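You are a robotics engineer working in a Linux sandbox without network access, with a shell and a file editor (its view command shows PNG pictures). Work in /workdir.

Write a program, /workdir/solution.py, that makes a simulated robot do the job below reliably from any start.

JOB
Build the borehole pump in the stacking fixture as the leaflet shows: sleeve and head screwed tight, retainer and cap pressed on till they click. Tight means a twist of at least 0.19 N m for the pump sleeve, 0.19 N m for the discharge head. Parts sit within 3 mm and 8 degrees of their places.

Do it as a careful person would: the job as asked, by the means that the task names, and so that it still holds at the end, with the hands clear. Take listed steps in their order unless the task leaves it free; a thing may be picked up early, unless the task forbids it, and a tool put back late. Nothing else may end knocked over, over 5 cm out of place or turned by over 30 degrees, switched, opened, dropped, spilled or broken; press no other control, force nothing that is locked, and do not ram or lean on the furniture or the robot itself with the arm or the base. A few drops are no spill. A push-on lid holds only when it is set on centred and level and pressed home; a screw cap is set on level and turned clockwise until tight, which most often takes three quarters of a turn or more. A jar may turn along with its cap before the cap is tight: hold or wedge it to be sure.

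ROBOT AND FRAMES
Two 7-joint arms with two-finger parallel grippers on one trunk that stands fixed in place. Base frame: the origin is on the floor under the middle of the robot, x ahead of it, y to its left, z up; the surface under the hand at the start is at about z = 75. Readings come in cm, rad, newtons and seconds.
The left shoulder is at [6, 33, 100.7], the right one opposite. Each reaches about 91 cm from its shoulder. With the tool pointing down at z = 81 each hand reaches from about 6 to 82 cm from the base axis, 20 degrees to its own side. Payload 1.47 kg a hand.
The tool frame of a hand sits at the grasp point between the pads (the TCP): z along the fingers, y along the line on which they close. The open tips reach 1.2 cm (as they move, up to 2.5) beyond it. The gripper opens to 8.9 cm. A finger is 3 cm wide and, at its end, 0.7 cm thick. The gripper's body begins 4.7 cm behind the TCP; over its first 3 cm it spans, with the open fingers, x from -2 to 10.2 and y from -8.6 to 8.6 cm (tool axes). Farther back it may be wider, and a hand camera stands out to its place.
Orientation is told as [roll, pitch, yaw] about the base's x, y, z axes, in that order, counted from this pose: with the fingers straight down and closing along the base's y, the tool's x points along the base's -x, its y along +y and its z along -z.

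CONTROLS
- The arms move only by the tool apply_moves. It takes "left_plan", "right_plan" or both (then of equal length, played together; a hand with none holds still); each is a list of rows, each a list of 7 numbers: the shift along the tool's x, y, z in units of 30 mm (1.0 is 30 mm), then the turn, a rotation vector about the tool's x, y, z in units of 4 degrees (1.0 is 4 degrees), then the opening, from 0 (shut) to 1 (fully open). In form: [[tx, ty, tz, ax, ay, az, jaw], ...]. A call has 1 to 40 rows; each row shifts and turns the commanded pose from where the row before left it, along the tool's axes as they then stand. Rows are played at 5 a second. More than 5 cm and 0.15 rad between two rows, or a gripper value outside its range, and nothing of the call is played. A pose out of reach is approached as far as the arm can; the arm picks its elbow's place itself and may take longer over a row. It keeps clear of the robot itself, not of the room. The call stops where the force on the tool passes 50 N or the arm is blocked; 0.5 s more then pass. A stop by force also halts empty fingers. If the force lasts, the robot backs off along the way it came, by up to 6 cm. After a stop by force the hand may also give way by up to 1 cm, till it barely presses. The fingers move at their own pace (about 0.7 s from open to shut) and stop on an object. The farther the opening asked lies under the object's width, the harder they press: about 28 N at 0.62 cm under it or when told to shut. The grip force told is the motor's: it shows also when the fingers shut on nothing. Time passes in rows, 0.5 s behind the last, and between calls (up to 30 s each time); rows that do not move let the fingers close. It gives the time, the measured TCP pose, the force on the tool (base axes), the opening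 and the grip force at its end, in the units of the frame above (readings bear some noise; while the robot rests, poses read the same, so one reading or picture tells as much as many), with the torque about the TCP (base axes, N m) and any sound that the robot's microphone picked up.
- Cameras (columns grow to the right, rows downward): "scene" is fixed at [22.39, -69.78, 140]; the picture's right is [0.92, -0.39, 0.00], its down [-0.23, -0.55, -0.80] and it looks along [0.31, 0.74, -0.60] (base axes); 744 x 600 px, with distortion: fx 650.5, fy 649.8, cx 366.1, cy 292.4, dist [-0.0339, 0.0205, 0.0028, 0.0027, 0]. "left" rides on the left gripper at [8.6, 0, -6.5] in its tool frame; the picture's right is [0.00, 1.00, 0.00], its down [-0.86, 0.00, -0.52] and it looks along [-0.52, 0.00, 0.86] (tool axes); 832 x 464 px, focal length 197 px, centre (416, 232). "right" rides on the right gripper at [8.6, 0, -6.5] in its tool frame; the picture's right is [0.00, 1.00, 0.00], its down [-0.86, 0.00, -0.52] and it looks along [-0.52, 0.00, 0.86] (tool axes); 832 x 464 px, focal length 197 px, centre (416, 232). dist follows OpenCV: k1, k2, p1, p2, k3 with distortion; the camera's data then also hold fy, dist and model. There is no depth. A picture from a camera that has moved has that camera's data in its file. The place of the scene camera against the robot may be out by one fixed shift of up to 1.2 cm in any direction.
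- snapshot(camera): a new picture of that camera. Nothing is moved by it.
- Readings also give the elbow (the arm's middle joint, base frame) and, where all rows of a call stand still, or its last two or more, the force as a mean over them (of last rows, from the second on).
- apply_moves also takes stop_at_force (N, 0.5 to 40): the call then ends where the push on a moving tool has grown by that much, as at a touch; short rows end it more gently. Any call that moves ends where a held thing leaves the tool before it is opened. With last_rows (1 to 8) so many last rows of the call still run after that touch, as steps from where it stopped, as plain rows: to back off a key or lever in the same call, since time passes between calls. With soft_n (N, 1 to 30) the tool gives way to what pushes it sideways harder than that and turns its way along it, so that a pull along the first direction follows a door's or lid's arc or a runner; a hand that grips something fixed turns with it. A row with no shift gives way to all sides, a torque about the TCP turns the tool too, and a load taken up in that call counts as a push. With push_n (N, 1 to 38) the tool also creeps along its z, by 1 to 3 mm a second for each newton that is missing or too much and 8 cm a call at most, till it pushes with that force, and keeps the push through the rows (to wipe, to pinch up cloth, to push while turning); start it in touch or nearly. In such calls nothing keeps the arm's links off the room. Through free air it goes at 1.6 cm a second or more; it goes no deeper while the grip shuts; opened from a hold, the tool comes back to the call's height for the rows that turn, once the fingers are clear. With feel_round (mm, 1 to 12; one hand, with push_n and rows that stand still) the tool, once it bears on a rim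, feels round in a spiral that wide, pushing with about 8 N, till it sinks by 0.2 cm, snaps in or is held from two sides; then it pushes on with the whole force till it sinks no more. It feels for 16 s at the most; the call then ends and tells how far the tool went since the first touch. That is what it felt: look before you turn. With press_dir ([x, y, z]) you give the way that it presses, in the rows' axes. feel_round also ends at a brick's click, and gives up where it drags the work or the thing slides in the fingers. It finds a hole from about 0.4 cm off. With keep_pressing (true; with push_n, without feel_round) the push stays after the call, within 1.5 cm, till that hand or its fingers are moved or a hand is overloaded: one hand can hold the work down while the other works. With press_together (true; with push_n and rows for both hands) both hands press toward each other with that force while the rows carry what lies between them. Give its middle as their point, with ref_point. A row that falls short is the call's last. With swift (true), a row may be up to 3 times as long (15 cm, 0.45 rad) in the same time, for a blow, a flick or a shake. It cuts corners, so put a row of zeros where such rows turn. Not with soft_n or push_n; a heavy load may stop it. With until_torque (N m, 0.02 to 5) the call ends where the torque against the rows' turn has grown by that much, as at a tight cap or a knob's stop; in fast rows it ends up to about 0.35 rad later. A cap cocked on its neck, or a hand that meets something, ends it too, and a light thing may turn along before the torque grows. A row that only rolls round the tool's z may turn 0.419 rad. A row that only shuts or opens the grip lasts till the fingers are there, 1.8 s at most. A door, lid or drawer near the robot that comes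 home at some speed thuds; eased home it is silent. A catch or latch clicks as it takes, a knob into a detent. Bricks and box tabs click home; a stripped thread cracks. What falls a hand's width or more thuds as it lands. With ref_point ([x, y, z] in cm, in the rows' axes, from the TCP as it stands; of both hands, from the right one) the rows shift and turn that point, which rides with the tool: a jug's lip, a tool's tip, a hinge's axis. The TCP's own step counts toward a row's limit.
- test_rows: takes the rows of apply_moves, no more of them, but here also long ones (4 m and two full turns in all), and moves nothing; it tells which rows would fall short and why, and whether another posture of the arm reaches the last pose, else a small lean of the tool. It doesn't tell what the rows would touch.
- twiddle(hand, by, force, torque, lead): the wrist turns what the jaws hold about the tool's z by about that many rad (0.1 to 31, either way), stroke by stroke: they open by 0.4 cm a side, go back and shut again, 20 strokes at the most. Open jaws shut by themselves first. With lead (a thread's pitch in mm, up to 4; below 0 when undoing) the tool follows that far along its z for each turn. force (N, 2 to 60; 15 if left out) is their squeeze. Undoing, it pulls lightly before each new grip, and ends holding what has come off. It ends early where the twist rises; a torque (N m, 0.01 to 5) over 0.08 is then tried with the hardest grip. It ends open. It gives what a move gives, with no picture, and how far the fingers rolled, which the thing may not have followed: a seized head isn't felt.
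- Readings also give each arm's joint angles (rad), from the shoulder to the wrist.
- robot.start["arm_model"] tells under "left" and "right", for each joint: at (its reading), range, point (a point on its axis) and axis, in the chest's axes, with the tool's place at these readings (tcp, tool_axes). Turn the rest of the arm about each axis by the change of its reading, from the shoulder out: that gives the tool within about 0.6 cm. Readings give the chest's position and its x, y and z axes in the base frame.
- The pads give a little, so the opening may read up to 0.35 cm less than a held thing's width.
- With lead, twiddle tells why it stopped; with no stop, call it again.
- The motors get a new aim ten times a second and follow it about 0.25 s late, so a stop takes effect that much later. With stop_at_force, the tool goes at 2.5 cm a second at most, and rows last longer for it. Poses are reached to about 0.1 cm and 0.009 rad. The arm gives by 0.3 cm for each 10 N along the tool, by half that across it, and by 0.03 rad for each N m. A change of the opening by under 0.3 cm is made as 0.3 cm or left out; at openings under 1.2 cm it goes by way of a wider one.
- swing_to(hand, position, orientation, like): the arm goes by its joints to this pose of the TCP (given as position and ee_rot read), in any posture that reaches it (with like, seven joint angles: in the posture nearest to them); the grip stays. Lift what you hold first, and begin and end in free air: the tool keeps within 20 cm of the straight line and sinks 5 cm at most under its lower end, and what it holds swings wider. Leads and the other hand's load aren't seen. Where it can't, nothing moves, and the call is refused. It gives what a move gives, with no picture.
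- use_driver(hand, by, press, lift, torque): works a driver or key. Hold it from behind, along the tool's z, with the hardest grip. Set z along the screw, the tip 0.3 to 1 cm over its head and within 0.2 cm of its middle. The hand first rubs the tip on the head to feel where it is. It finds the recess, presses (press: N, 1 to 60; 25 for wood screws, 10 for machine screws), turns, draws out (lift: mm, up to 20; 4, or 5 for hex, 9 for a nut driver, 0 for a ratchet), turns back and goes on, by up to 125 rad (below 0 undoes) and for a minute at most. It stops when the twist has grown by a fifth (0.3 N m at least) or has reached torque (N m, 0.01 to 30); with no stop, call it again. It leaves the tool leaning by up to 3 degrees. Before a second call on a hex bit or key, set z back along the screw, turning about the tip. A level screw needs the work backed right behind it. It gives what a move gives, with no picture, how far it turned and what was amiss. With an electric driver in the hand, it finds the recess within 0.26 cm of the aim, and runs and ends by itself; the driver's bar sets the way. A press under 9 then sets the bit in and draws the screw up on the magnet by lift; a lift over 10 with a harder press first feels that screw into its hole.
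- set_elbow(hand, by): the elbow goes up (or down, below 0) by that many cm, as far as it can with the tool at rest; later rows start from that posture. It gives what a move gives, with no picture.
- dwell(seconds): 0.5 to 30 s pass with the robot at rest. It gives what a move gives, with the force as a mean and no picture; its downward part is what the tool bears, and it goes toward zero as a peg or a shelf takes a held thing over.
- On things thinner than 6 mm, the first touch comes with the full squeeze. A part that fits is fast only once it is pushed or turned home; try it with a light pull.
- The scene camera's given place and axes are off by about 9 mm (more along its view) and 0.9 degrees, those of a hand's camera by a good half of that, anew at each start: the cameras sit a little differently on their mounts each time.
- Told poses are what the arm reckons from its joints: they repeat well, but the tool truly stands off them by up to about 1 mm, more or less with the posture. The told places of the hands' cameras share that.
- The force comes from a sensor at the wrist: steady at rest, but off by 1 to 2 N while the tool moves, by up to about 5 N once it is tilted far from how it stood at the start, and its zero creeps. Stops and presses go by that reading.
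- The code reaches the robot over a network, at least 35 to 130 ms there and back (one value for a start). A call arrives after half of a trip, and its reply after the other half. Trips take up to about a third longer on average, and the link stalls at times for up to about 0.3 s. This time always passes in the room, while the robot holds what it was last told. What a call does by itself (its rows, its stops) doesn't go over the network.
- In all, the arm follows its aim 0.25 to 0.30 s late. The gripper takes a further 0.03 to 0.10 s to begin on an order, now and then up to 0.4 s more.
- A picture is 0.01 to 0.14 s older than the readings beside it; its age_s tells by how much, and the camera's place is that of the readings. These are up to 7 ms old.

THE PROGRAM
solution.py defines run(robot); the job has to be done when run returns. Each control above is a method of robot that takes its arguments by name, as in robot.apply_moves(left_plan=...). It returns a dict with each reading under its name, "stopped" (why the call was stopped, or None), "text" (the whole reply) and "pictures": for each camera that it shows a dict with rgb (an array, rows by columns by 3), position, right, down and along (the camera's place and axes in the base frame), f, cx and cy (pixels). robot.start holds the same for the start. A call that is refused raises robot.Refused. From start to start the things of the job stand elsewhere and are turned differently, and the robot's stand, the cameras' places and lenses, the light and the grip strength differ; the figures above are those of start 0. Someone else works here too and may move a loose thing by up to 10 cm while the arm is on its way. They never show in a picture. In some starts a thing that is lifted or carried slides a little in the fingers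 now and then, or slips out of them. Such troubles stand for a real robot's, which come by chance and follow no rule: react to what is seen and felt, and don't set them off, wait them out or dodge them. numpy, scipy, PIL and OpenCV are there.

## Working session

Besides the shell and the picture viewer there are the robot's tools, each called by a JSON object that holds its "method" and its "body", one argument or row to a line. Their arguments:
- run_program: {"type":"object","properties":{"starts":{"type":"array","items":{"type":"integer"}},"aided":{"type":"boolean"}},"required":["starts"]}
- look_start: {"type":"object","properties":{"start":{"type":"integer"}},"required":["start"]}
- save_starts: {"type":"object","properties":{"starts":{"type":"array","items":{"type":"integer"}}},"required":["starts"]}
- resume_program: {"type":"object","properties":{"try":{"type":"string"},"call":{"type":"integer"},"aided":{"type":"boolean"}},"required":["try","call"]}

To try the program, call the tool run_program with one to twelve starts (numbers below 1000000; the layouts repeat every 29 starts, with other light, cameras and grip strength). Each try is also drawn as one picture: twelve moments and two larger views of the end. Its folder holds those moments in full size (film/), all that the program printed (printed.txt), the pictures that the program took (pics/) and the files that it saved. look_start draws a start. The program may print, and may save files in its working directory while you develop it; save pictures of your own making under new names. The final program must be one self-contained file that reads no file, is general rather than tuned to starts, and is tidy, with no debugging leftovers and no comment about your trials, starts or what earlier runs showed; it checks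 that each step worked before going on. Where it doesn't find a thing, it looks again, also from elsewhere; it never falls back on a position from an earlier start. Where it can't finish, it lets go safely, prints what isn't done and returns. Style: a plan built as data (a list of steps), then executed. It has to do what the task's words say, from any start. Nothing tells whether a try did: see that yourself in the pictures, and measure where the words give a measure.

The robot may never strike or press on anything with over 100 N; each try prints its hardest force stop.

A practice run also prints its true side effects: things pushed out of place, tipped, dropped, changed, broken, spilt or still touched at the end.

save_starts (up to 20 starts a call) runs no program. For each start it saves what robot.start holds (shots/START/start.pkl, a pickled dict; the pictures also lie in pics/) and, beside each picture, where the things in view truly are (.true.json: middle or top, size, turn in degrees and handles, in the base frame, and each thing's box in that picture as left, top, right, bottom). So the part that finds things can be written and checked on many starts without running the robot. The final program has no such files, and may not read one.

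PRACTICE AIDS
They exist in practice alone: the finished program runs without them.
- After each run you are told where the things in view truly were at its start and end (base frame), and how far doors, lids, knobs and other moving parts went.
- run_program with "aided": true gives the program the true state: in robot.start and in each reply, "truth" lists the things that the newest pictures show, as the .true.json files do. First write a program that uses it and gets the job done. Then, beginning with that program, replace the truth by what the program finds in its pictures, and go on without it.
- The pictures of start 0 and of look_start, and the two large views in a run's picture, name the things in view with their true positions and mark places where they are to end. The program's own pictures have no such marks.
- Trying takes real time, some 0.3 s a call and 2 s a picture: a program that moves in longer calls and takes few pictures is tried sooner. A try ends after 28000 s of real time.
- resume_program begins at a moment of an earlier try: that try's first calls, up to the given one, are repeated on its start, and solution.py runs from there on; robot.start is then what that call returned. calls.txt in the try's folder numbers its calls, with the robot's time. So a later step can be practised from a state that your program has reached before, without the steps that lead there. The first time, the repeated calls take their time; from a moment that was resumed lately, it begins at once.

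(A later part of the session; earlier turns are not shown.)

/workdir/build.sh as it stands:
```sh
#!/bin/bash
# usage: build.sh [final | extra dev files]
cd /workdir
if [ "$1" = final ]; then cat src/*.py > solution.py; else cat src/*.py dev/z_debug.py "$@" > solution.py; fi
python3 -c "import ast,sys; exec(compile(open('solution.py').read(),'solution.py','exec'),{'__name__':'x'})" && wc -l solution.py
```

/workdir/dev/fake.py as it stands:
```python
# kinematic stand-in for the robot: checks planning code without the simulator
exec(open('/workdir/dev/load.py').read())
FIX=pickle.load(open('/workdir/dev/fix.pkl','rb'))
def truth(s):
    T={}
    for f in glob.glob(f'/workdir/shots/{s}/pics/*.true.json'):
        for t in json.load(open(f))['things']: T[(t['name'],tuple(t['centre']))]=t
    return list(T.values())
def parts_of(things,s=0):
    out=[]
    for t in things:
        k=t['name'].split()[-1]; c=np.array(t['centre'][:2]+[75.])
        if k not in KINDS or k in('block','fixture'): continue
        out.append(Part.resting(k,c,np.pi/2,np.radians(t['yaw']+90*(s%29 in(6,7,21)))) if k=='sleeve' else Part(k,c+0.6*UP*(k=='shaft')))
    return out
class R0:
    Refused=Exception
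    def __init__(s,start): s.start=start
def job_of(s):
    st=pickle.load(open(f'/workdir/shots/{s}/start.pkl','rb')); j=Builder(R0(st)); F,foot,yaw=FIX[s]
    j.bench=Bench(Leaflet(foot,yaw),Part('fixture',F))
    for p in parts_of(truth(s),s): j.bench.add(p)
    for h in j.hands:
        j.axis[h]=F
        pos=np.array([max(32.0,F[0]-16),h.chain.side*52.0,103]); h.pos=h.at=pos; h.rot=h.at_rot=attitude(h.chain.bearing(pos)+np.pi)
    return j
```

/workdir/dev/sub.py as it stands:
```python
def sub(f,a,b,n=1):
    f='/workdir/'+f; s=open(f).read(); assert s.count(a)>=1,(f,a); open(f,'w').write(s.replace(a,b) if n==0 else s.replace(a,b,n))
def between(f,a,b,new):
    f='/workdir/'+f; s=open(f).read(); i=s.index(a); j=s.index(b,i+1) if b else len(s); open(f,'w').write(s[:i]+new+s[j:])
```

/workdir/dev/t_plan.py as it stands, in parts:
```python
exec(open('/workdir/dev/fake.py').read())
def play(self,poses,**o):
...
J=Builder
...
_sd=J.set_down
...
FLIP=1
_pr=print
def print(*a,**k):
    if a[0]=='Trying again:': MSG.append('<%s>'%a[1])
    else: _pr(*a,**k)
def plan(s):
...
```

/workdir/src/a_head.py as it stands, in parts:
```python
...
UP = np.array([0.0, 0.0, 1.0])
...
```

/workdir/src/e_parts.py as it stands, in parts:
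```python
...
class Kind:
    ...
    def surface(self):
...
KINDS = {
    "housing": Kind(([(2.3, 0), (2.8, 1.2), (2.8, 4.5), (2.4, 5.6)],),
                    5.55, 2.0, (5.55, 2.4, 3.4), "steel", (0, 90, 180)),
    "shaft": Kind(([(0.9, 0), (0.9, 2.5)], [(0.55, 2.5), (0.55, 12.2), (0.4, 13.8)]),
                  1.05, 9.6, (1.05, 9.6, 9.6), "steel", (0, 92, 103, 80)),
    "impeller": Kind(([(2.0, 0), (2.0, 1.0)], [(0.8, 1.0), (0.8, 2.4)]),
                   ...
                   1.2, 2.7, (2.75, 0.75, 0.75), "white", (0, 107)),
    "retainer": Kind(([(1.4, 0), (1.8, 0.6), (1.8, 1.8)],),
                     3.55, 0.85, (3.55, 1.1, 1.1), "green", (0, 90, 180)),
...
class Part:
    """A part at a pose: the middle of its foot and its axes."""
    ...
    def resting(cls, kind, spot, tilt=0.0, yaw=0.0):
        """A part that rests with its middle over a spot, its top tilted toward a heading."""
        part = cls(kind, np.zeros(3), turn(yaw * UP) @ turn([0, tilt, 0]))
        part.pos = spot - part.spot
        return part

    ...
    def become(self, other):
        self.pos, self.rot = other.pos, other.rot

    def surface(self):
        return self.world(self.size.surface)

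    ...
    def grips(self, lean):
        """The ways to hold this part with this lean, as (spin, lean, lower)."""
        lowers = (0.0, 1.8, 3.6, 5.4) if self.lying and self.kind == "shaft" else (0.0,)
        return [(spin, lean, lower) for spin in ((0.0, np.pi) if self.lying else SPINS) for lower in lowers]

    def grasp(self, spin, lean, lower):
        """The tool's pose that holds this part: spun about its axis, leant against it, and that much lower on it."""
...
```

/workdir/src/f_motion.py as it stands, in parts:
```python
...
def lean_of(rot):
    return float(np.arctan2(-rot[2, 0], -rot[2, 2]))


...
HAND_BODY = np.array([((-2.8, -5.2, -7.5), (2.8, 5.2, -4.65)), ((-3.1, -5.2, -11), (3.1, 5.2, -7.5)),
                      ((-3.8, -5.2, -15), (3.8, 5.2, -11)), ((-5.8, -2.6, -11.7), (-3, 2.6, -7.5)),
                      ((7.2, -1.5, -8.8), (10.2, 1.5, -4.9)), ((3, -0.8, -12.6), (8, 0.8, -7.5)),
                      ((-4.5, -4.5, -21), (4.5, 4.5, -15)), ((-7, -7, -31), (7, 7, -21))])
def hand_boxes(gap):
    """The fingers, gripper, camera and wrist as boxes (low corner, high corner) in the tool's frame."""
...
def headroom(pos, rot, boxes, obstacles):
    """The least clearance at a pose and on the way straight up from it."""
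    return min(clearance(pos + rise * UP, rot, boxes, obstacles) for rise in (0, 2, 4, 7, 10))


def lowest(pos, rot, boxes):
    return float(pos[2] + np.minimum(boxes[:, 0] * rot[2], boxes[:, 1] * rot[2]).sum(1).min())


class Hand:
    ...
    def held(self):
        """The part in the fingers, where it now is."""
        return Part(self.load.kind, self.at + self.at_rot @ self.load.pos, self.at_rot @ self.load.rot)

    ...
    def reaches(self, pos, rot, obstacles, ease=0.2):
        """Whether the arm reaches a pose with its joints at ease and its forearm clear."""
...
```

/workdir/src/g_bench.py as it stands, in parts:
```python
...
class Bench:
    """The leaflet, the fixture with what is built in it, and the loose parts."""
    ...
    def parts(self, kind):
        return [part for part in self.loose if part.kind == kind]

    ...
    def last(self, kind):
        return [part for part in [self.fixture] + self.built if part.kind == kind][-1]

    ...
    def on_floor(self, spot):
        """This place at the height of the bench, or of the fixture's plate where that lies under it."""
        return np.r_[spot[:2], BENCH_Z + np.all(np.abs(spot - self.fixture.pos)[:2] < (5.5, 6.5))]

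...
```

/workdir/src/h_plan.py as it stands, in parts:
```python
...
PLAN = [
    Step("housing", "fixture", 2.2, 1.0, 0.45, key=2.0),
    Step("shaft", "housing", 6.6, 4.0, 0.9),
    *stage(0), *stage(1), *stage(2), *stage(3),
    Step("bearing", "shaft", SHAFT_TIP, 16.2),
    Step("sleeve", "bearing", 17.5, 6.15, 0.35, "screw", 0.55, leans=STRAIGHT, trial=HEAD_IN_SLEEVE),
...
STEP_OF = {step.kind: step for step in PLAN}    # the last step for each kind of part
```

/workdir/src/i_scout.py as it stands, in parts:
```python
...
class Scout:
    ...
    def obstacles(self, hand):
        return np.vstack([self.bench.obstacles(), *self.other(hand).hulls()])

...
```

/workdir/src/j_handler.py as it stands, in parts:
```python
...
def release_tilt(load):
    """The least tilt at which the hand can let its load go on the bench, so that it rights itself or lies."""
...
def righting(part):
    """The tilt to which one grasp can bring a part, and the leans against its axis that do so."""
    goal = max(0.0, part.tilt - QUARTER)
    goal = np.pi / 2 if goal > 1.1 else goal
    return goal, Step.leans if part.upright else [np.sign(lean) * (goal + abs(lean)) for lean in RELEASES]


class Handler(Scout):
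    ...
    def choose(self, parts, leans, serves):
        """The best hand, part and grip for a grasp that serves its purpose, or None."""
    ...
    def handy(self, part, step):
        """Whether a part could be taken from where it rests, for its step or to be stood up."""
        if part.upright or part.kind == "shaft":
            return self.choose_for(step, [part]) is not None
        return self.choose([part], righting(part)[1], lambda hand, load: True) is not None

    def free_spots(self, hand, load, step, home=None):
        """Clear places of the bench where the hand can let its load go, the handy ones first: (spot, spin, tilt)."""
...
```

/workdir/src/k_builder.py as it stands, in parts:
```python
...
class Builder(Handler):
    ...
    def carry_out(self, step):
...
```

```bash
cd /workdir && cat > dev/t_x.py <<'EOF'
exec(open('/workdir/dev/fake.py').read())
j=job_of(3); b=j.bench; step=STEP_OF['poppet']
b.built=[Part(s.kind,b.fixture.pos+(s.seat-s.sinks)*UP) for s in PLAN[:PLAN.index(step)]]
b.loose=[p for p in b.loose if p.kind in('retainer','cap')]
for spot,yaw in (((40.1,-11.4),54),((30.2,13.8),135)):
    part=Part.resting('poppet',np.r_[spot,75.],np.radians(107),np.radians(yaw)); b.loose.append(part)
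    goal,leans=righting(part); print('goal',goal)
    for lean in leans:
        for grip in part.grips(lean):
            pos,rot=part.grasp(*grip)
            if rot[2,2]>-0.2: continue
            load=Part(part.kind,(part.pos-pos)@rot,rot.T@part.rot); ob=b.obstacles(part)
            print('lean %.2f spin %.1f tool lean %.2f body %.1f room %.1f'%(lean,grip[0],lean_of(rot),lowest(pos,rot,HAND_BODY)-75,headroom(pos,rot,hand_boxes(part.width+2),ob)),[[h.reaches(pos+u*UP,rot,ob) for u in (0,8)] for h in j.hands],'release %.2f'%release_tilt(load),[any(j.free_spots(h,load,step)) for h in j.hands])
    b.loose.remove(part)
EOF
python3 dev/t_x.py
```

```text
goal 0.26179938779914935
lean 1.05 spin 0.0 tool lean -0.82 body 3.9 room -2.9 [[np.False_, np.True_], [False, False]] release 0.40 [True, True]
lean 0.84 spin 0.0 tool lean -1.03 body 1.7 room -2.1 [[np.False_, np.False_], [False, False]] release 0.20 [True, True]
lean -1.31 spin 3.1 tool lean 0.56 body 1.8 room -2.9 [[np.False_, np.True_], [np.False_, np.True_]] release 0.20 [True, True]
lean 1.31 spin 0.0 tool lean -0.56 body 5.5 room -2.9 [[np.False_, np.True_], [False, False]] release 1.87 [True, True]
lean -1.05 spin 3.1 tool lean 0.82 body -1.1 room -2.9 [[np.False_, np.True_], [np.False_, np.True_]] release 0.00 [True, True]
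lean -1.56 spin 3.1 tool lean 0.31 body 4.6 room -1.3 [[np.False_, np.True_], [np.True_, np.True_]] release 1.87 [True, True]
lean 1.56 spin 0.0 tool lean -0.31 body 6.6 room -1.3 [[np.False_, np.True_], [False, False]] release 1.87 [True, True]
lean -1.83 spin 3.1 tool lean 0.04 body 7.4 room 0.4 [[np.True_, np.True_], [np.True_, np.True_]] release 1.87 [True, True]
lean 1.83 spin 0.0 tool lean -0.04 body 7.4 room 2.7 [[np.True_, np.True_], [False, False]] release 1.87 [True, True]
goal 0.26179938779914935
lean 1.05 spin 0.0 tool lean -0.82 body 3.9 room 4.0 [[False, False], [np.False_, np.False_]] release 0.40 [True, True]
lean 0.84 spin 0.0 tool lean -1.03 body 1.7 room 4.0 [[False, False], [np.False_, np.False_]] release 0.20 [True, True]
lean -1.31 spin 3.1 tool lean 0.56 body 1.8 room 4.0 [[False, False], [np.False_, np.True_]] release 0.20 [True, True]
lean 1.31 spin 0.0 tool lean -0.56 body 5.5 room 4.0 [[False, False], [np.False_, np.True_]] release 1.87 [True, True]
lean -1.05 spin 3.1 tool lean 0.82 body -1.1 room 4.0 [[False, False], [np.False_, np.False_]] release 0.00 [True, True]
lean -1.56 spin 3.1 tool lean 0.31 body 4.6 room 4.0 [[False, False], [np.True_, np.True_]] release 1.87 [True, True]
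lean 1.56 spin 0.0 tool lean -0.31 body 6.6 room 4.0 [[False, False], [np.True_, np.True_]] release 1.87 [True, True]
lean -1.83 spin 3.1 tool lean 0.04 body 7.4 room 4.0 [[False, False], [np.True_, np.True_]] release 1.87 [True, True]
lean 1.83 spin 0.0 tool lean -0.04 body 7.4 room 4.0 [[np.True_, np.True_], [np.True_, np.True_]] release 1.87 [True, True]
```

```bash
cd /workdir && python3 - <<'EOF'
exec(open('dev/sub.py').read())
sub('src/j_handler.py','''        return self.choose([part], righting(part)[1], lambda hand, load: True) is not None
''','''        tilt, leans = righting(part)
        return self.choose([part], leans, lambda hand, load: release_tilt(load) < tilt + 0.1) is not None
''')
EOF
cat > dev/t_fuzz.py <<'EOF'
# dropped parts in random poses: how many picks does fetch need?
src=open('/workdir/dev/t_plan.py').read().split("def plan(s):")[0]; exec(src)
def sd(s,h,*a):
    load=h.load; t=release_tilt(load); n=len(s.bench.loose); s.bench.dropped.clear()
    keep=[]; _f=Bench.forget; Bench.forget=lambda b,p,dropped=False:keep.append(p)
    _lg=J.let_go; last=[]
    J.let_go=lambda s,h,c:(last.append(h.held()),_lg(s,h,c))
    try: _sd(s,h,*a)
    finally: Bench.forget=_f; J.let_go=_lg
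    p=s.bench.loose[-1]
    if keep: p.become(Part.resting(p.kind,p.spot,0.0 if t<0.8 else t,last[0].yaw))
    MSG.append('v%d,%d@%d'%(*(p.spot-s.bench.fixture.pos)[:2],np.degrees(p.tilt))); return 0.0
J.set_down=sd; J.seek=lambda s,k:s.bench.parts(k); FLIP=-1
seed=int(sys.argv[1]); rng=np.random.default_rng(seed)
for trial in range(int(sys.argv[2])):
    s=int(rng.integers(29)); j=job_of(s); b=j.bench; j.active=j.hands[0]; MSG=[]; BAD=[]; ROWS=[0]; t0=time.time()
    kinds=sys.argv[3:] or list(STEP_OF); kind=kinds[rng.integers(len(kinds))]
    k=int(rng.choice([i for i,st in enumerate(PLAN) if st.kind==kind])); step=PLAN[k]
    for st in PLAN[:k+1]:
        if b.parts(st.kind): home=b.parts(st.kind)[0]; b.loose.remove(home)
    b.built=[Part(st.kind,b.fixture.pos+(st.seat-st.sinks)*UP) for st in PLAN[:k]]
    others=[p for p in b.loose if p.kind==kind]
    tilt=np.radians(rng.choice(KINDS[kind].rests[1:] if kind!='shaft' else [92]))
    for _ in range(200):
        spot=np.r_[(home.spot+(b.fixture.pos-home.spot)*rng.uniform())[:2]+rng.normal(0,4,2),75.]
        part=Part.resting(kind,b.on_floor(spot),tilt,rng.uniform(-np.pi,np.pi))
        if cdist(part.surface(),b.obstacles()).min()>0.9 and spot[0]>b.fixture.pos[0]-23 and (part.spot[2]<75.5 or kind not in('sleeve','shaft')): break
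    for p in others: p.kind_=p.kind; p.kind='cap' if 0 else p.kind
    b.loose.append(part); b.sleeve_proved=kind!='sleeve'
    J.seek=lambda s,kk:[p for p in s.bench.parts(kk) if p not in others]
    head='%d.%d s%d %s@%d (%d,%d)'%(seed,trial,s,kind,np.degrees(tilt),*(spot-b.fixture.pos)[:2])
    try: j.carry_out(step)
    except (Trouble,Setback) as e: MSG.append('!!! '+str(e))
    _pr(head,' '.join(MSG)[:260],BAD[:1] or '','%.0fs'%(time.time()-t0),flush=True)
EOF
(timeout 560 python3 dev/t_fuzz.py 1 60 > /tmp/f1.txt 2>&1 &) ; timeout 560 python3 dev/t_fuzz.py 2 60 > /tmp/f2.txt 2>&1; sleep 5; cat /tmp/f1.txt /tmp/f2.txt | cut -c1-230
```

```text
1.0 s13 sleeve@90 (-2,-21) sleR45 v-7,-18@0 heaR v6,-13@0 sleR  1s
1.1 s13 poppet@107 (16,-21) popR-75 v-5,-18@0 popR  1s
1.2 s14 bearing@90 (0,26) beaL33 v-7,26@0 beaL  1s
1.3 s28 bearing@180 (-10,9) beaL123 v-13,18@90 beaR-60 v-17,-12@0 beaR  2s
1.4 s6 sleeve@90 (2,-12) sleR-74 v-7,-18@0 heaR v5,-24@0 sleR  2s
1.5 s22 impeller@180 (2,26) impL123 v-17,12@90 impR-60 v-1,-24@0 impR  2s
1.6 s6 retainer@180 (-9,-22) retR123 v-5,-18@90 retL33 v-11,20@0 retL  2s
1.7 s18 bearing@165 (0,28) beaL-150 v-7,20@90 beaL-60 v-7,20@0 beaL  2s
1.8 s15 poppet@107 (-12,-15) popR107 v-10,-16@106 popL-75 v-17,6@0 popL  3s
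1.9 s10 head@110 (-2,-27) heaR-78 v-7,-18@0 heaR  1s
1.10 s16 poppet@107 (-7,-36) popR-75 v-1,-24@0 popR  1s
1.11 s4 cap@180 (16,-25) capR123 v-7,-18@90 capR33 v-7,-18@0 capL  5s
1.12 s22 impeller@90 (-15,34) impL-60 v-17,12@0 impL  1s
1.13 s1 bearing@180 (-9,14) beaL123 v-13,18@90 beaR33 v3,-18@0 beaR  4s
1.14 s25 impeller@131 (2,9) !!! the impeller cannot be taken hold of  1s
1.15 s27 impeller@131 (-9,-1) impL72 v-9,18@0 impL  1s
1.16 s18 shaft@92 (5,8) shaL-90  2s
1.17 s0 housing@90 (-1,11) houL-60 v-9,22@0 houL  7s
1.18 s8 poppet@107 (1,-27) popR48 v-7,-18@0 popR  1s
1.19 s20 housing@180 (-7,18) sleL-90 v-17,8@0 houL123 v-17,20@90 houR-60 v-9,-20@0 houR  51s
1.20 s4 head@180 (-13,-23) heaR123 v-11,-16@90 heaL33 v-15,16@0 heaL  3s
1.21 s28 bearing@90 (-17,13) beaR33 v-17,-12@0 beaR  1s
1.22 s7 sleeve@90 (2,-10) sleL-74 v-7,18@0 heaR v4,-17@0 sleL  5s
1.23 s4 bearing@180 (-9,-3) beaL123 v-17,22@90 beaL33 v-17,22@0 beaL  6s
1.24 s24 shaft@92 (5,23) shaL-74  6s
1.25 s2 impeller@131 (0,24) impL131 v-3,28@131 impL-99 v-3,28@0 impL  8s
1.26 s2 housing@180 (18,25) sleR74 v-5,-36@0 houL123 v-5,16@90 houR33 v-17,-32@0 houR-30  9s
1.27 s26 housing@180 (0,27) houL123 v-8,24@90 houL33 v-9,24@0 houL  4s
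1.28 s4 housing@90 (-5,-10) sleL-90 v-11,14@0 houR-60 v-3,-16@0 houR  19s
1.29 s15 shaft@92 (-3,11) shaR-74  5s
1.30 s23 diffuser@180 (-16,-29) difR-150 v-1,-26@90 difR-60 v5,-28@0 difR-34  8s
1.31 s15 diffuser@90 (-20,-17) difL75 v-3,34@0 difL  1s
1.32 s13 retainer@180 (9,-20) retR123 v-5,-18@90 retL33 v-7,18@0 retL  2s
1.33 s6 head@180 (9,6) heaR180 v-5,-18@180 heaR123 v-5,-18@90 heaL33 v-11,20@0 heaL  37s
1.34 s4 retainer@180 (-6,-20) retR123 v-7,-18@90 retR33 v-7,-18@0 retL  5s
1.35 s22 sleeve@90 (7,-27) sleR45 v-5,-18@0 heaR v-8,-30@0 sleR  1s
1.36 s25 poppet@107 (0,-14) popR48 v-17,-8@0 popR  1s
1.37 s12 cap@90 (8,-14) capR90 v-7,-18@54 capL33 v-5,18@0 capL  3s
1.38 s24 sleeve@90 (16,-31) sleR-90 v-1,-26@0 heaR v-14,-26@0 sleR  2s
1.39 s3 impeller@180 (-9,2) impL123 v-11,30@90 impL-60 v-17,4@0 impL  6s
2.0 s24 impeller@90 (-11,6) impL-60 v-15,24@0 impL-34  1s
2.1 s8 sleeve@90 (-6,-24) sleR45 v-7,-18@0 heaR v-16,0@0 sleR  2s
2.2 s6 head@180 (2,-11) heaR123 v-5,-18@90 heaL33 v-11,20@0 heaL  3s
2.3 s28 sleeve@90 (3,-14) sleR45 v-17,-12@0 heaR v-5,-20@0 sleR  1s
2.4 s14 sleeve@90 (3,-24) sleR45 v-15,-22@0 heaR v3,-13@0 sleR  2s
2.5 s18 sleeve@90 (-9,-27) sleL33 v-7,20@0 heaR v1,-24@0 sleL  2s
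2.6 s12 head@110 (15,-30) heaR110 v-7,-18@90 heaL33 v-5,18@0 heaL  2s
2.7 s13 impeller@90 (-2,9) impL90 v-5,16@90 impR33 v-17,2@0 impR-34  2s
2.8 s25 shaft@92 (3,12) shaR-74/3.6  1s
2.9 s0 shaft@92 (-2,13) shaR-74  0s
2.10 s6 poppet@107 (3,-12) popR107 v-5,-18@107 popL48 v-11,20@0 popL  3s
2.11 s6 impeller@90 (-2,11) impR105 v-6,-20@90 impR33 v-7,-20@0 impR  4s
2.12 s14 diffuser@90 (-15,-8) difL33 v-15,24@0 difL  1s
2.13 s26 poppet@107 (-11,-8) popR48 v-11,-22@0 popR  1s
2.14 s4 shaft@92 (6,21) shaL-74  2s
2.15 s9 housing@180 (-20,-2) sleL60 v1,28@0 houL123 v-17,0@90 houR33 v-17,-2@0 houR  7s
2.16 s21 cap@90 (-6,-20) capL90 v-7,17@54 capR33 v-7,-18@0 capR  3s
2.17 s0 diffuser@90 (10,-5) difL90 v-9,22@90 difR-60 v-3,-14@0 difR-34  3s
2.18 s19 bearing@90 (21,19) !!! the bearing cannot be taken hold of  1s
2.19 s27 sleeve@90 (12,-19) retR v-3,-22@0 !!! the sleeve cannot be taken hold of  5s
2.20 s19 bearing@165 (2,20) beaL123 v-6,20@90 beaR33 v-1,-20@0 beaR  3s
2.21 s21 head@90 (0,-9) heaL90 v-7,18@90 heaR-60 v-5,-18@0 heaR  4s
2.22 s18 cap@90 (-7,10) capL-60 v-9,18@0 capL  3s
2.23 s6 retainer@180 (-13,-35) retR123 v-5,-18@90 retL33 v-11,20@0 retL  2s
2.24 s28 retainer@180 (-6,-28) retR123 v-7,-17@90 retL33 v-13,18@0 retL  2s
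2.25 s25 impeller@180 (-6,30) impL123 v-9,14@90 impL-60 v-5,36@0 impL  5s
2.26 s13 shaft@92 (3,8) shaL-74/3.6  2s
2.27 s12 impeller@131 (-4,32) impL72 v-5,25@0 impL  1s
2.28 s6 shaft@92 (10,19) shaL-74/5.4  1s
2.29 s8 poppet@107 (-9,-38) popR48 v-7,-18@0 popR  1s
2.30 s26 shaft@92 (21,8) !!! the shaft cannot be taken hold of  5s
2.31 s11 bearing@180 (-3,23) beaL123 v-11,20@90 beaR-60 v-3,-28@0 beaR  2s
2.32 s13 impeller@131 (-4,15) impL72 v-5,16@0 impL-34  1s
2.33 s19 cap@90 (-6,-26) capR33 v-7,-18@0 capR  1s
2.34 s28 sleeve@90 (0,-15) sleL74 v-13,18@0 heaR v-5,-20@0 sleL  3s
2.35 s16 bearing@180 (-13,24) beaL-150 v-3,32@90 beaL-60 v-7,16@0 beaL  7s
2.36 s14 impeller@90 (-17,1) difL v-15,24@0 impL33 v-5,34@0 impL  2s
2.37 s28 cap@90 (-15,-17) capR-60 v-7,-18@0 capR  2s
2.38 s10 cap@180 (6,-13) capR123 v-5,-18@90 capL33 v-11,16@0 capR  6s
2.39 s12 housing@180 (1,16) sleR45 v-6,-16@0 houL123 v-16,30@90 houR-60 v-17,-20@0 houR  6s
2.40 s2 shaft@92 (10,22) shaL-74/5.4  1s
2.41 s16 diffuser@90 (3,-9) difL105 v-7,18@90 difR-60 v7,-38@0 difR-34  6s
2.42 s16 poppet@107 (-2,-39) popR107 v-7,-24@107 popL-75 v-7,14@0 popL  10s
2.43 s10 cap@90 (0,-8) capL105 v-9,22@90 capL-60 v-5,26@0 capL  12s
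2.44 s28 sleeve@90 (5,-18) sleL60 v-13,18@0 heaR v-5,-20@0 sleL  3s
2.45 s25 impeller@131 (-1,11) impL131 v-7,34@131 impL-99 v-3,38@0 impL  9s
2.46 s14 sleeve@90 (0,-19) sleR-60 v-15,-22@0 heaR v3,-13@0 sleR  3s
2.47 s20 shaft@92 (0,10) shaR-74  1s
2.48 s21 shaft@92 (3,7) impL v-11,18@0 !!! the shaft cannot be taken hold of  15s
2.49 s12 diffuser@90 (-20,-3) difL33 v-7,26@0 difL-34  1s
2.50 s8 impeller@131 (4,38) impL-99 v-5,38@0 impL-34  1s
2.51 s23 head@110 (-11,-9) heaR-78 v-7,-18@0 heaR  1s
2.52 s2 diffuser@90 (-6,-11) difL90 v-7,41@90 difL33 v-17,24@0 difL-34  7s
2.53 s26 cap@90 (6,-11) capR33 v-7,-18@0 capR  1s
2.54 s18 shaft@92 (0,8) capL v-9,32@0 impL v-1,24@0 !!! the shaft cannot be taken hold of  19s
2.55 s21 cap@180 (-12,-9) capR123 v-7,-18@90 capL33 v-7,18@0 capL  3s
2.56 s10 head@90 (0,-36) heaL-60 v-3,28@0 heaL  2s
2.57 s17 poppet@107 (-15,-33) popR48 v-5,-18@0 popR-15  2s
2.58 s10 cap@90 (1,-19) capR33 v-5,-18@0 capR  2s
2.59 s6 housing@180 (-12,0) sleR45 v-3,-16@0 houR123 v-16,-6@90 houL-60 v-17,20@0 houL  21s
```

```bash
cd /workdir && ./build.sh final && awk 'length>120 {print FILENAME":"FNR": "length}' src/*.py; python3 -m pyflakes solution.py 2>&1 | head; python3 - <<'EOF'
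import ast,re,collections
s=open('/workdir/solution.py').read(); t=ast.parse(s)
names=collections.Counter(re.findall(r'[A-Za-z_]\w*',s))
for n in ast.walk(t):
    if isinstance(n,(ast.FunctionDef,ast.ClassDef)) and names[n.name]<2: print('unused',n.name)
    if isinstance(n,ast.FunctionDef):
        src=ast.get_source_segment(s,n); c=collections.Counter(re.findall(r'[A-Za-z_]\w*',src))
        for a in n.args.args:
            if c[a.arg]<2 and a.arg not in('self',): print('unused arg',n.name,a.arg)
        for m in ast.walk(n):
            if isinstance(m,ast.Name) and isinstance(m.ctx,ast.Store) and c[m.id]<2 and m.id!='_': print('unused var',n.name,m.id)
    if isinstance(n,ast.Attribute) and isinstance(n.ctx,ast.Store) and names[n.attr]<2: print('unused attr',n.attr)
for n in t.body:
    if isinstance(n,ast.Assign):
        for m in ast.walk(n.targets[0]):
            if isinstance(m,ast.Name) and names[m.id]<2: print('unused const',m.id)
print([n.name for n in ast.walk(t) if isinstance(n,(ast.FunctionDef,ast.ClassDef)) and not ast.get_docstring(n)])
EOF
grep -n -i -E "trial|start|debug|todo" solution.py | cut -c1-150
```

```text
2058 solution.py
src/d_shapes.py:39: 126
src/e_parts.py:50: 128
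src/f_motion.py:247: 123
src/f_motion.py:282: 123
src/g_bench.py:14: 123
src/g_bench.py:92: 129
src/g_bench.py:96: 123
src/g_bench.py:106: 123
src/g_bench.py:147: 125
src/i_scout.py:176: 121
src/i_scout.py:185: 124
src/j_handler.py:59: 128
src/j_handler.py:194: 123
src/k_builder.py:61: 121
python3.13: No module named pyflakes
unused run
['turn', 'rotvec_of', 'heading', 'wrap', 'ramp', 'box_corners', 'ring', 'sleeve_pattern', 'fixture_pattern', 'polygon', 'rectangle', 'robust', 'yaw_of', 'lean_of', 'lowest', 'stage', 'run', '__init__', 'project', 'sample', 'smooth', 'slopes', 'classes', 'points', 'corners', 'score', 'grid', '__init__', 'scores', '__init__', 'best_shift', 'trace', 'misses', 'outline', 'height', 'radius', 'surface', 'shape', 'size', 'tilt', 'yaw', 'upright', 'lying', 'width', 'middle', 'top', 'local', 'world', 'moved', 'swung', 'reversed', 'become', 'surface', 'hulls', 'boxes', '__init__', 'forward', 'bearing', '__init__', 'note', 'rest_here', 'view_of', 'hold', 'hulls', 'path', 'move', 'grip', 'press', '__init__', 'parts', 'surroundings', 'stack', 'obstacles', 'top', 'last', 'blockers', 'in_block', 'add', 'forget', '__init__', 'other', 'hand_for', 'obstacles', 'travel', 'park', 'use', 'look', 'missing', 'lay_out', 'calibrate', 'pick', 'close', '__init__', 'misfit', 'note', 'height_of_load', 'build', 'carry_out', 'residuals', 'residuals', 'way', 'station', 'vantages', 'serves']
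486:            trial = body.moved(basis @ x)
488:                return np.concatenate([s.misses(trial) * np.sqrt(s.weights) * 0.5 for s in sightings] + [0.5 * x])
489:            return np.concatenate([robust(s.misses(trial), s.weights) for s in sightings] + [0.7 * x])
520:            trial = fixture.moved(free @ x[6:])
521:            misses = [s.misses(trial, x[:6]) * (0.25 if search else 1) for s in sightings]
576:            trial = Part("housing foot", body.pos, body.rot @ turn(angle * UP))
577:            sighting = Sighting(view, trial)
578:            scores[i] += sighting.strength(view.project(trial.pos + sighting.local @ trial.rot.T)).sum()
808:    def __init__(self, start, name):
809:        model = start["arm_model"][name]
810:        axes, origin = np.array(start["chest axes"]), np.array(start["chest position"])
896:        self.robot, self.name, self.chain = robot, name, Chain(robot.start, name)
904:        self.note(robot.start)
976:    def line(self, start, end, step=4.0):
978:        (p0, r0), (p1, r1) = start, end
1227:        trials = [trial for _, trial in self.judged(self.fallen(finder, part.kind, 1) + [(1, part)], views, 8)]
1228:        trials = sorted(trials, key=lambda trial: -evidence(trial, views, blockers))[:3]
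1229:        leaning = [fit(trial, views, (0.3, 0.3, 0.4, 0.2, 0.2, 0.2), 6, blockers, pivot=trial.middle)[0] for trial in trials]
1230:        best = max(trials + leaning, key=lambda trial: evidence(trial, views, blockers) - 25 * (trial in leaning))
1284:    trial: object = None       # a trial fit that tells which end of the part is its top
1309:    Step("sleeve", "bearing", 17.5, 6.15, 0.35, "screw", 0.55, leans=STRAIGHT, trial=HEAD_IN_SLEEVE),
1429:        seen = {hand: [hand.view_of(self.robot.start)] for hand in self.hands}
1809:            if step.trial and parts[0].upright and not self.bench.sleeve_proved:
1810:                self.try_out(step.trial)
1826:    def try_out(self, trial):
1828:        hand = self.fetch(trial)
1830:        self.insert(hand, trial)
1833:        over = height - self.set_down(hand, home) - trial.seat
1834:        if 0.1 < abs(over) < 0.45 and self.bench.parts(trial.onto):
1835:            sleeve = self.bench.parts(trial.onto)[0]
1887:        offset, poses, start = hand.pos - hand.held().pos, [], (hand.pos, hand.rot)
1889:            if foot[2] + offset[2] < start[0][2]:
1890:                poses += hand.line(start, (foot + offset, hand.rot), step)
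1891:                start = poses[-1]
```

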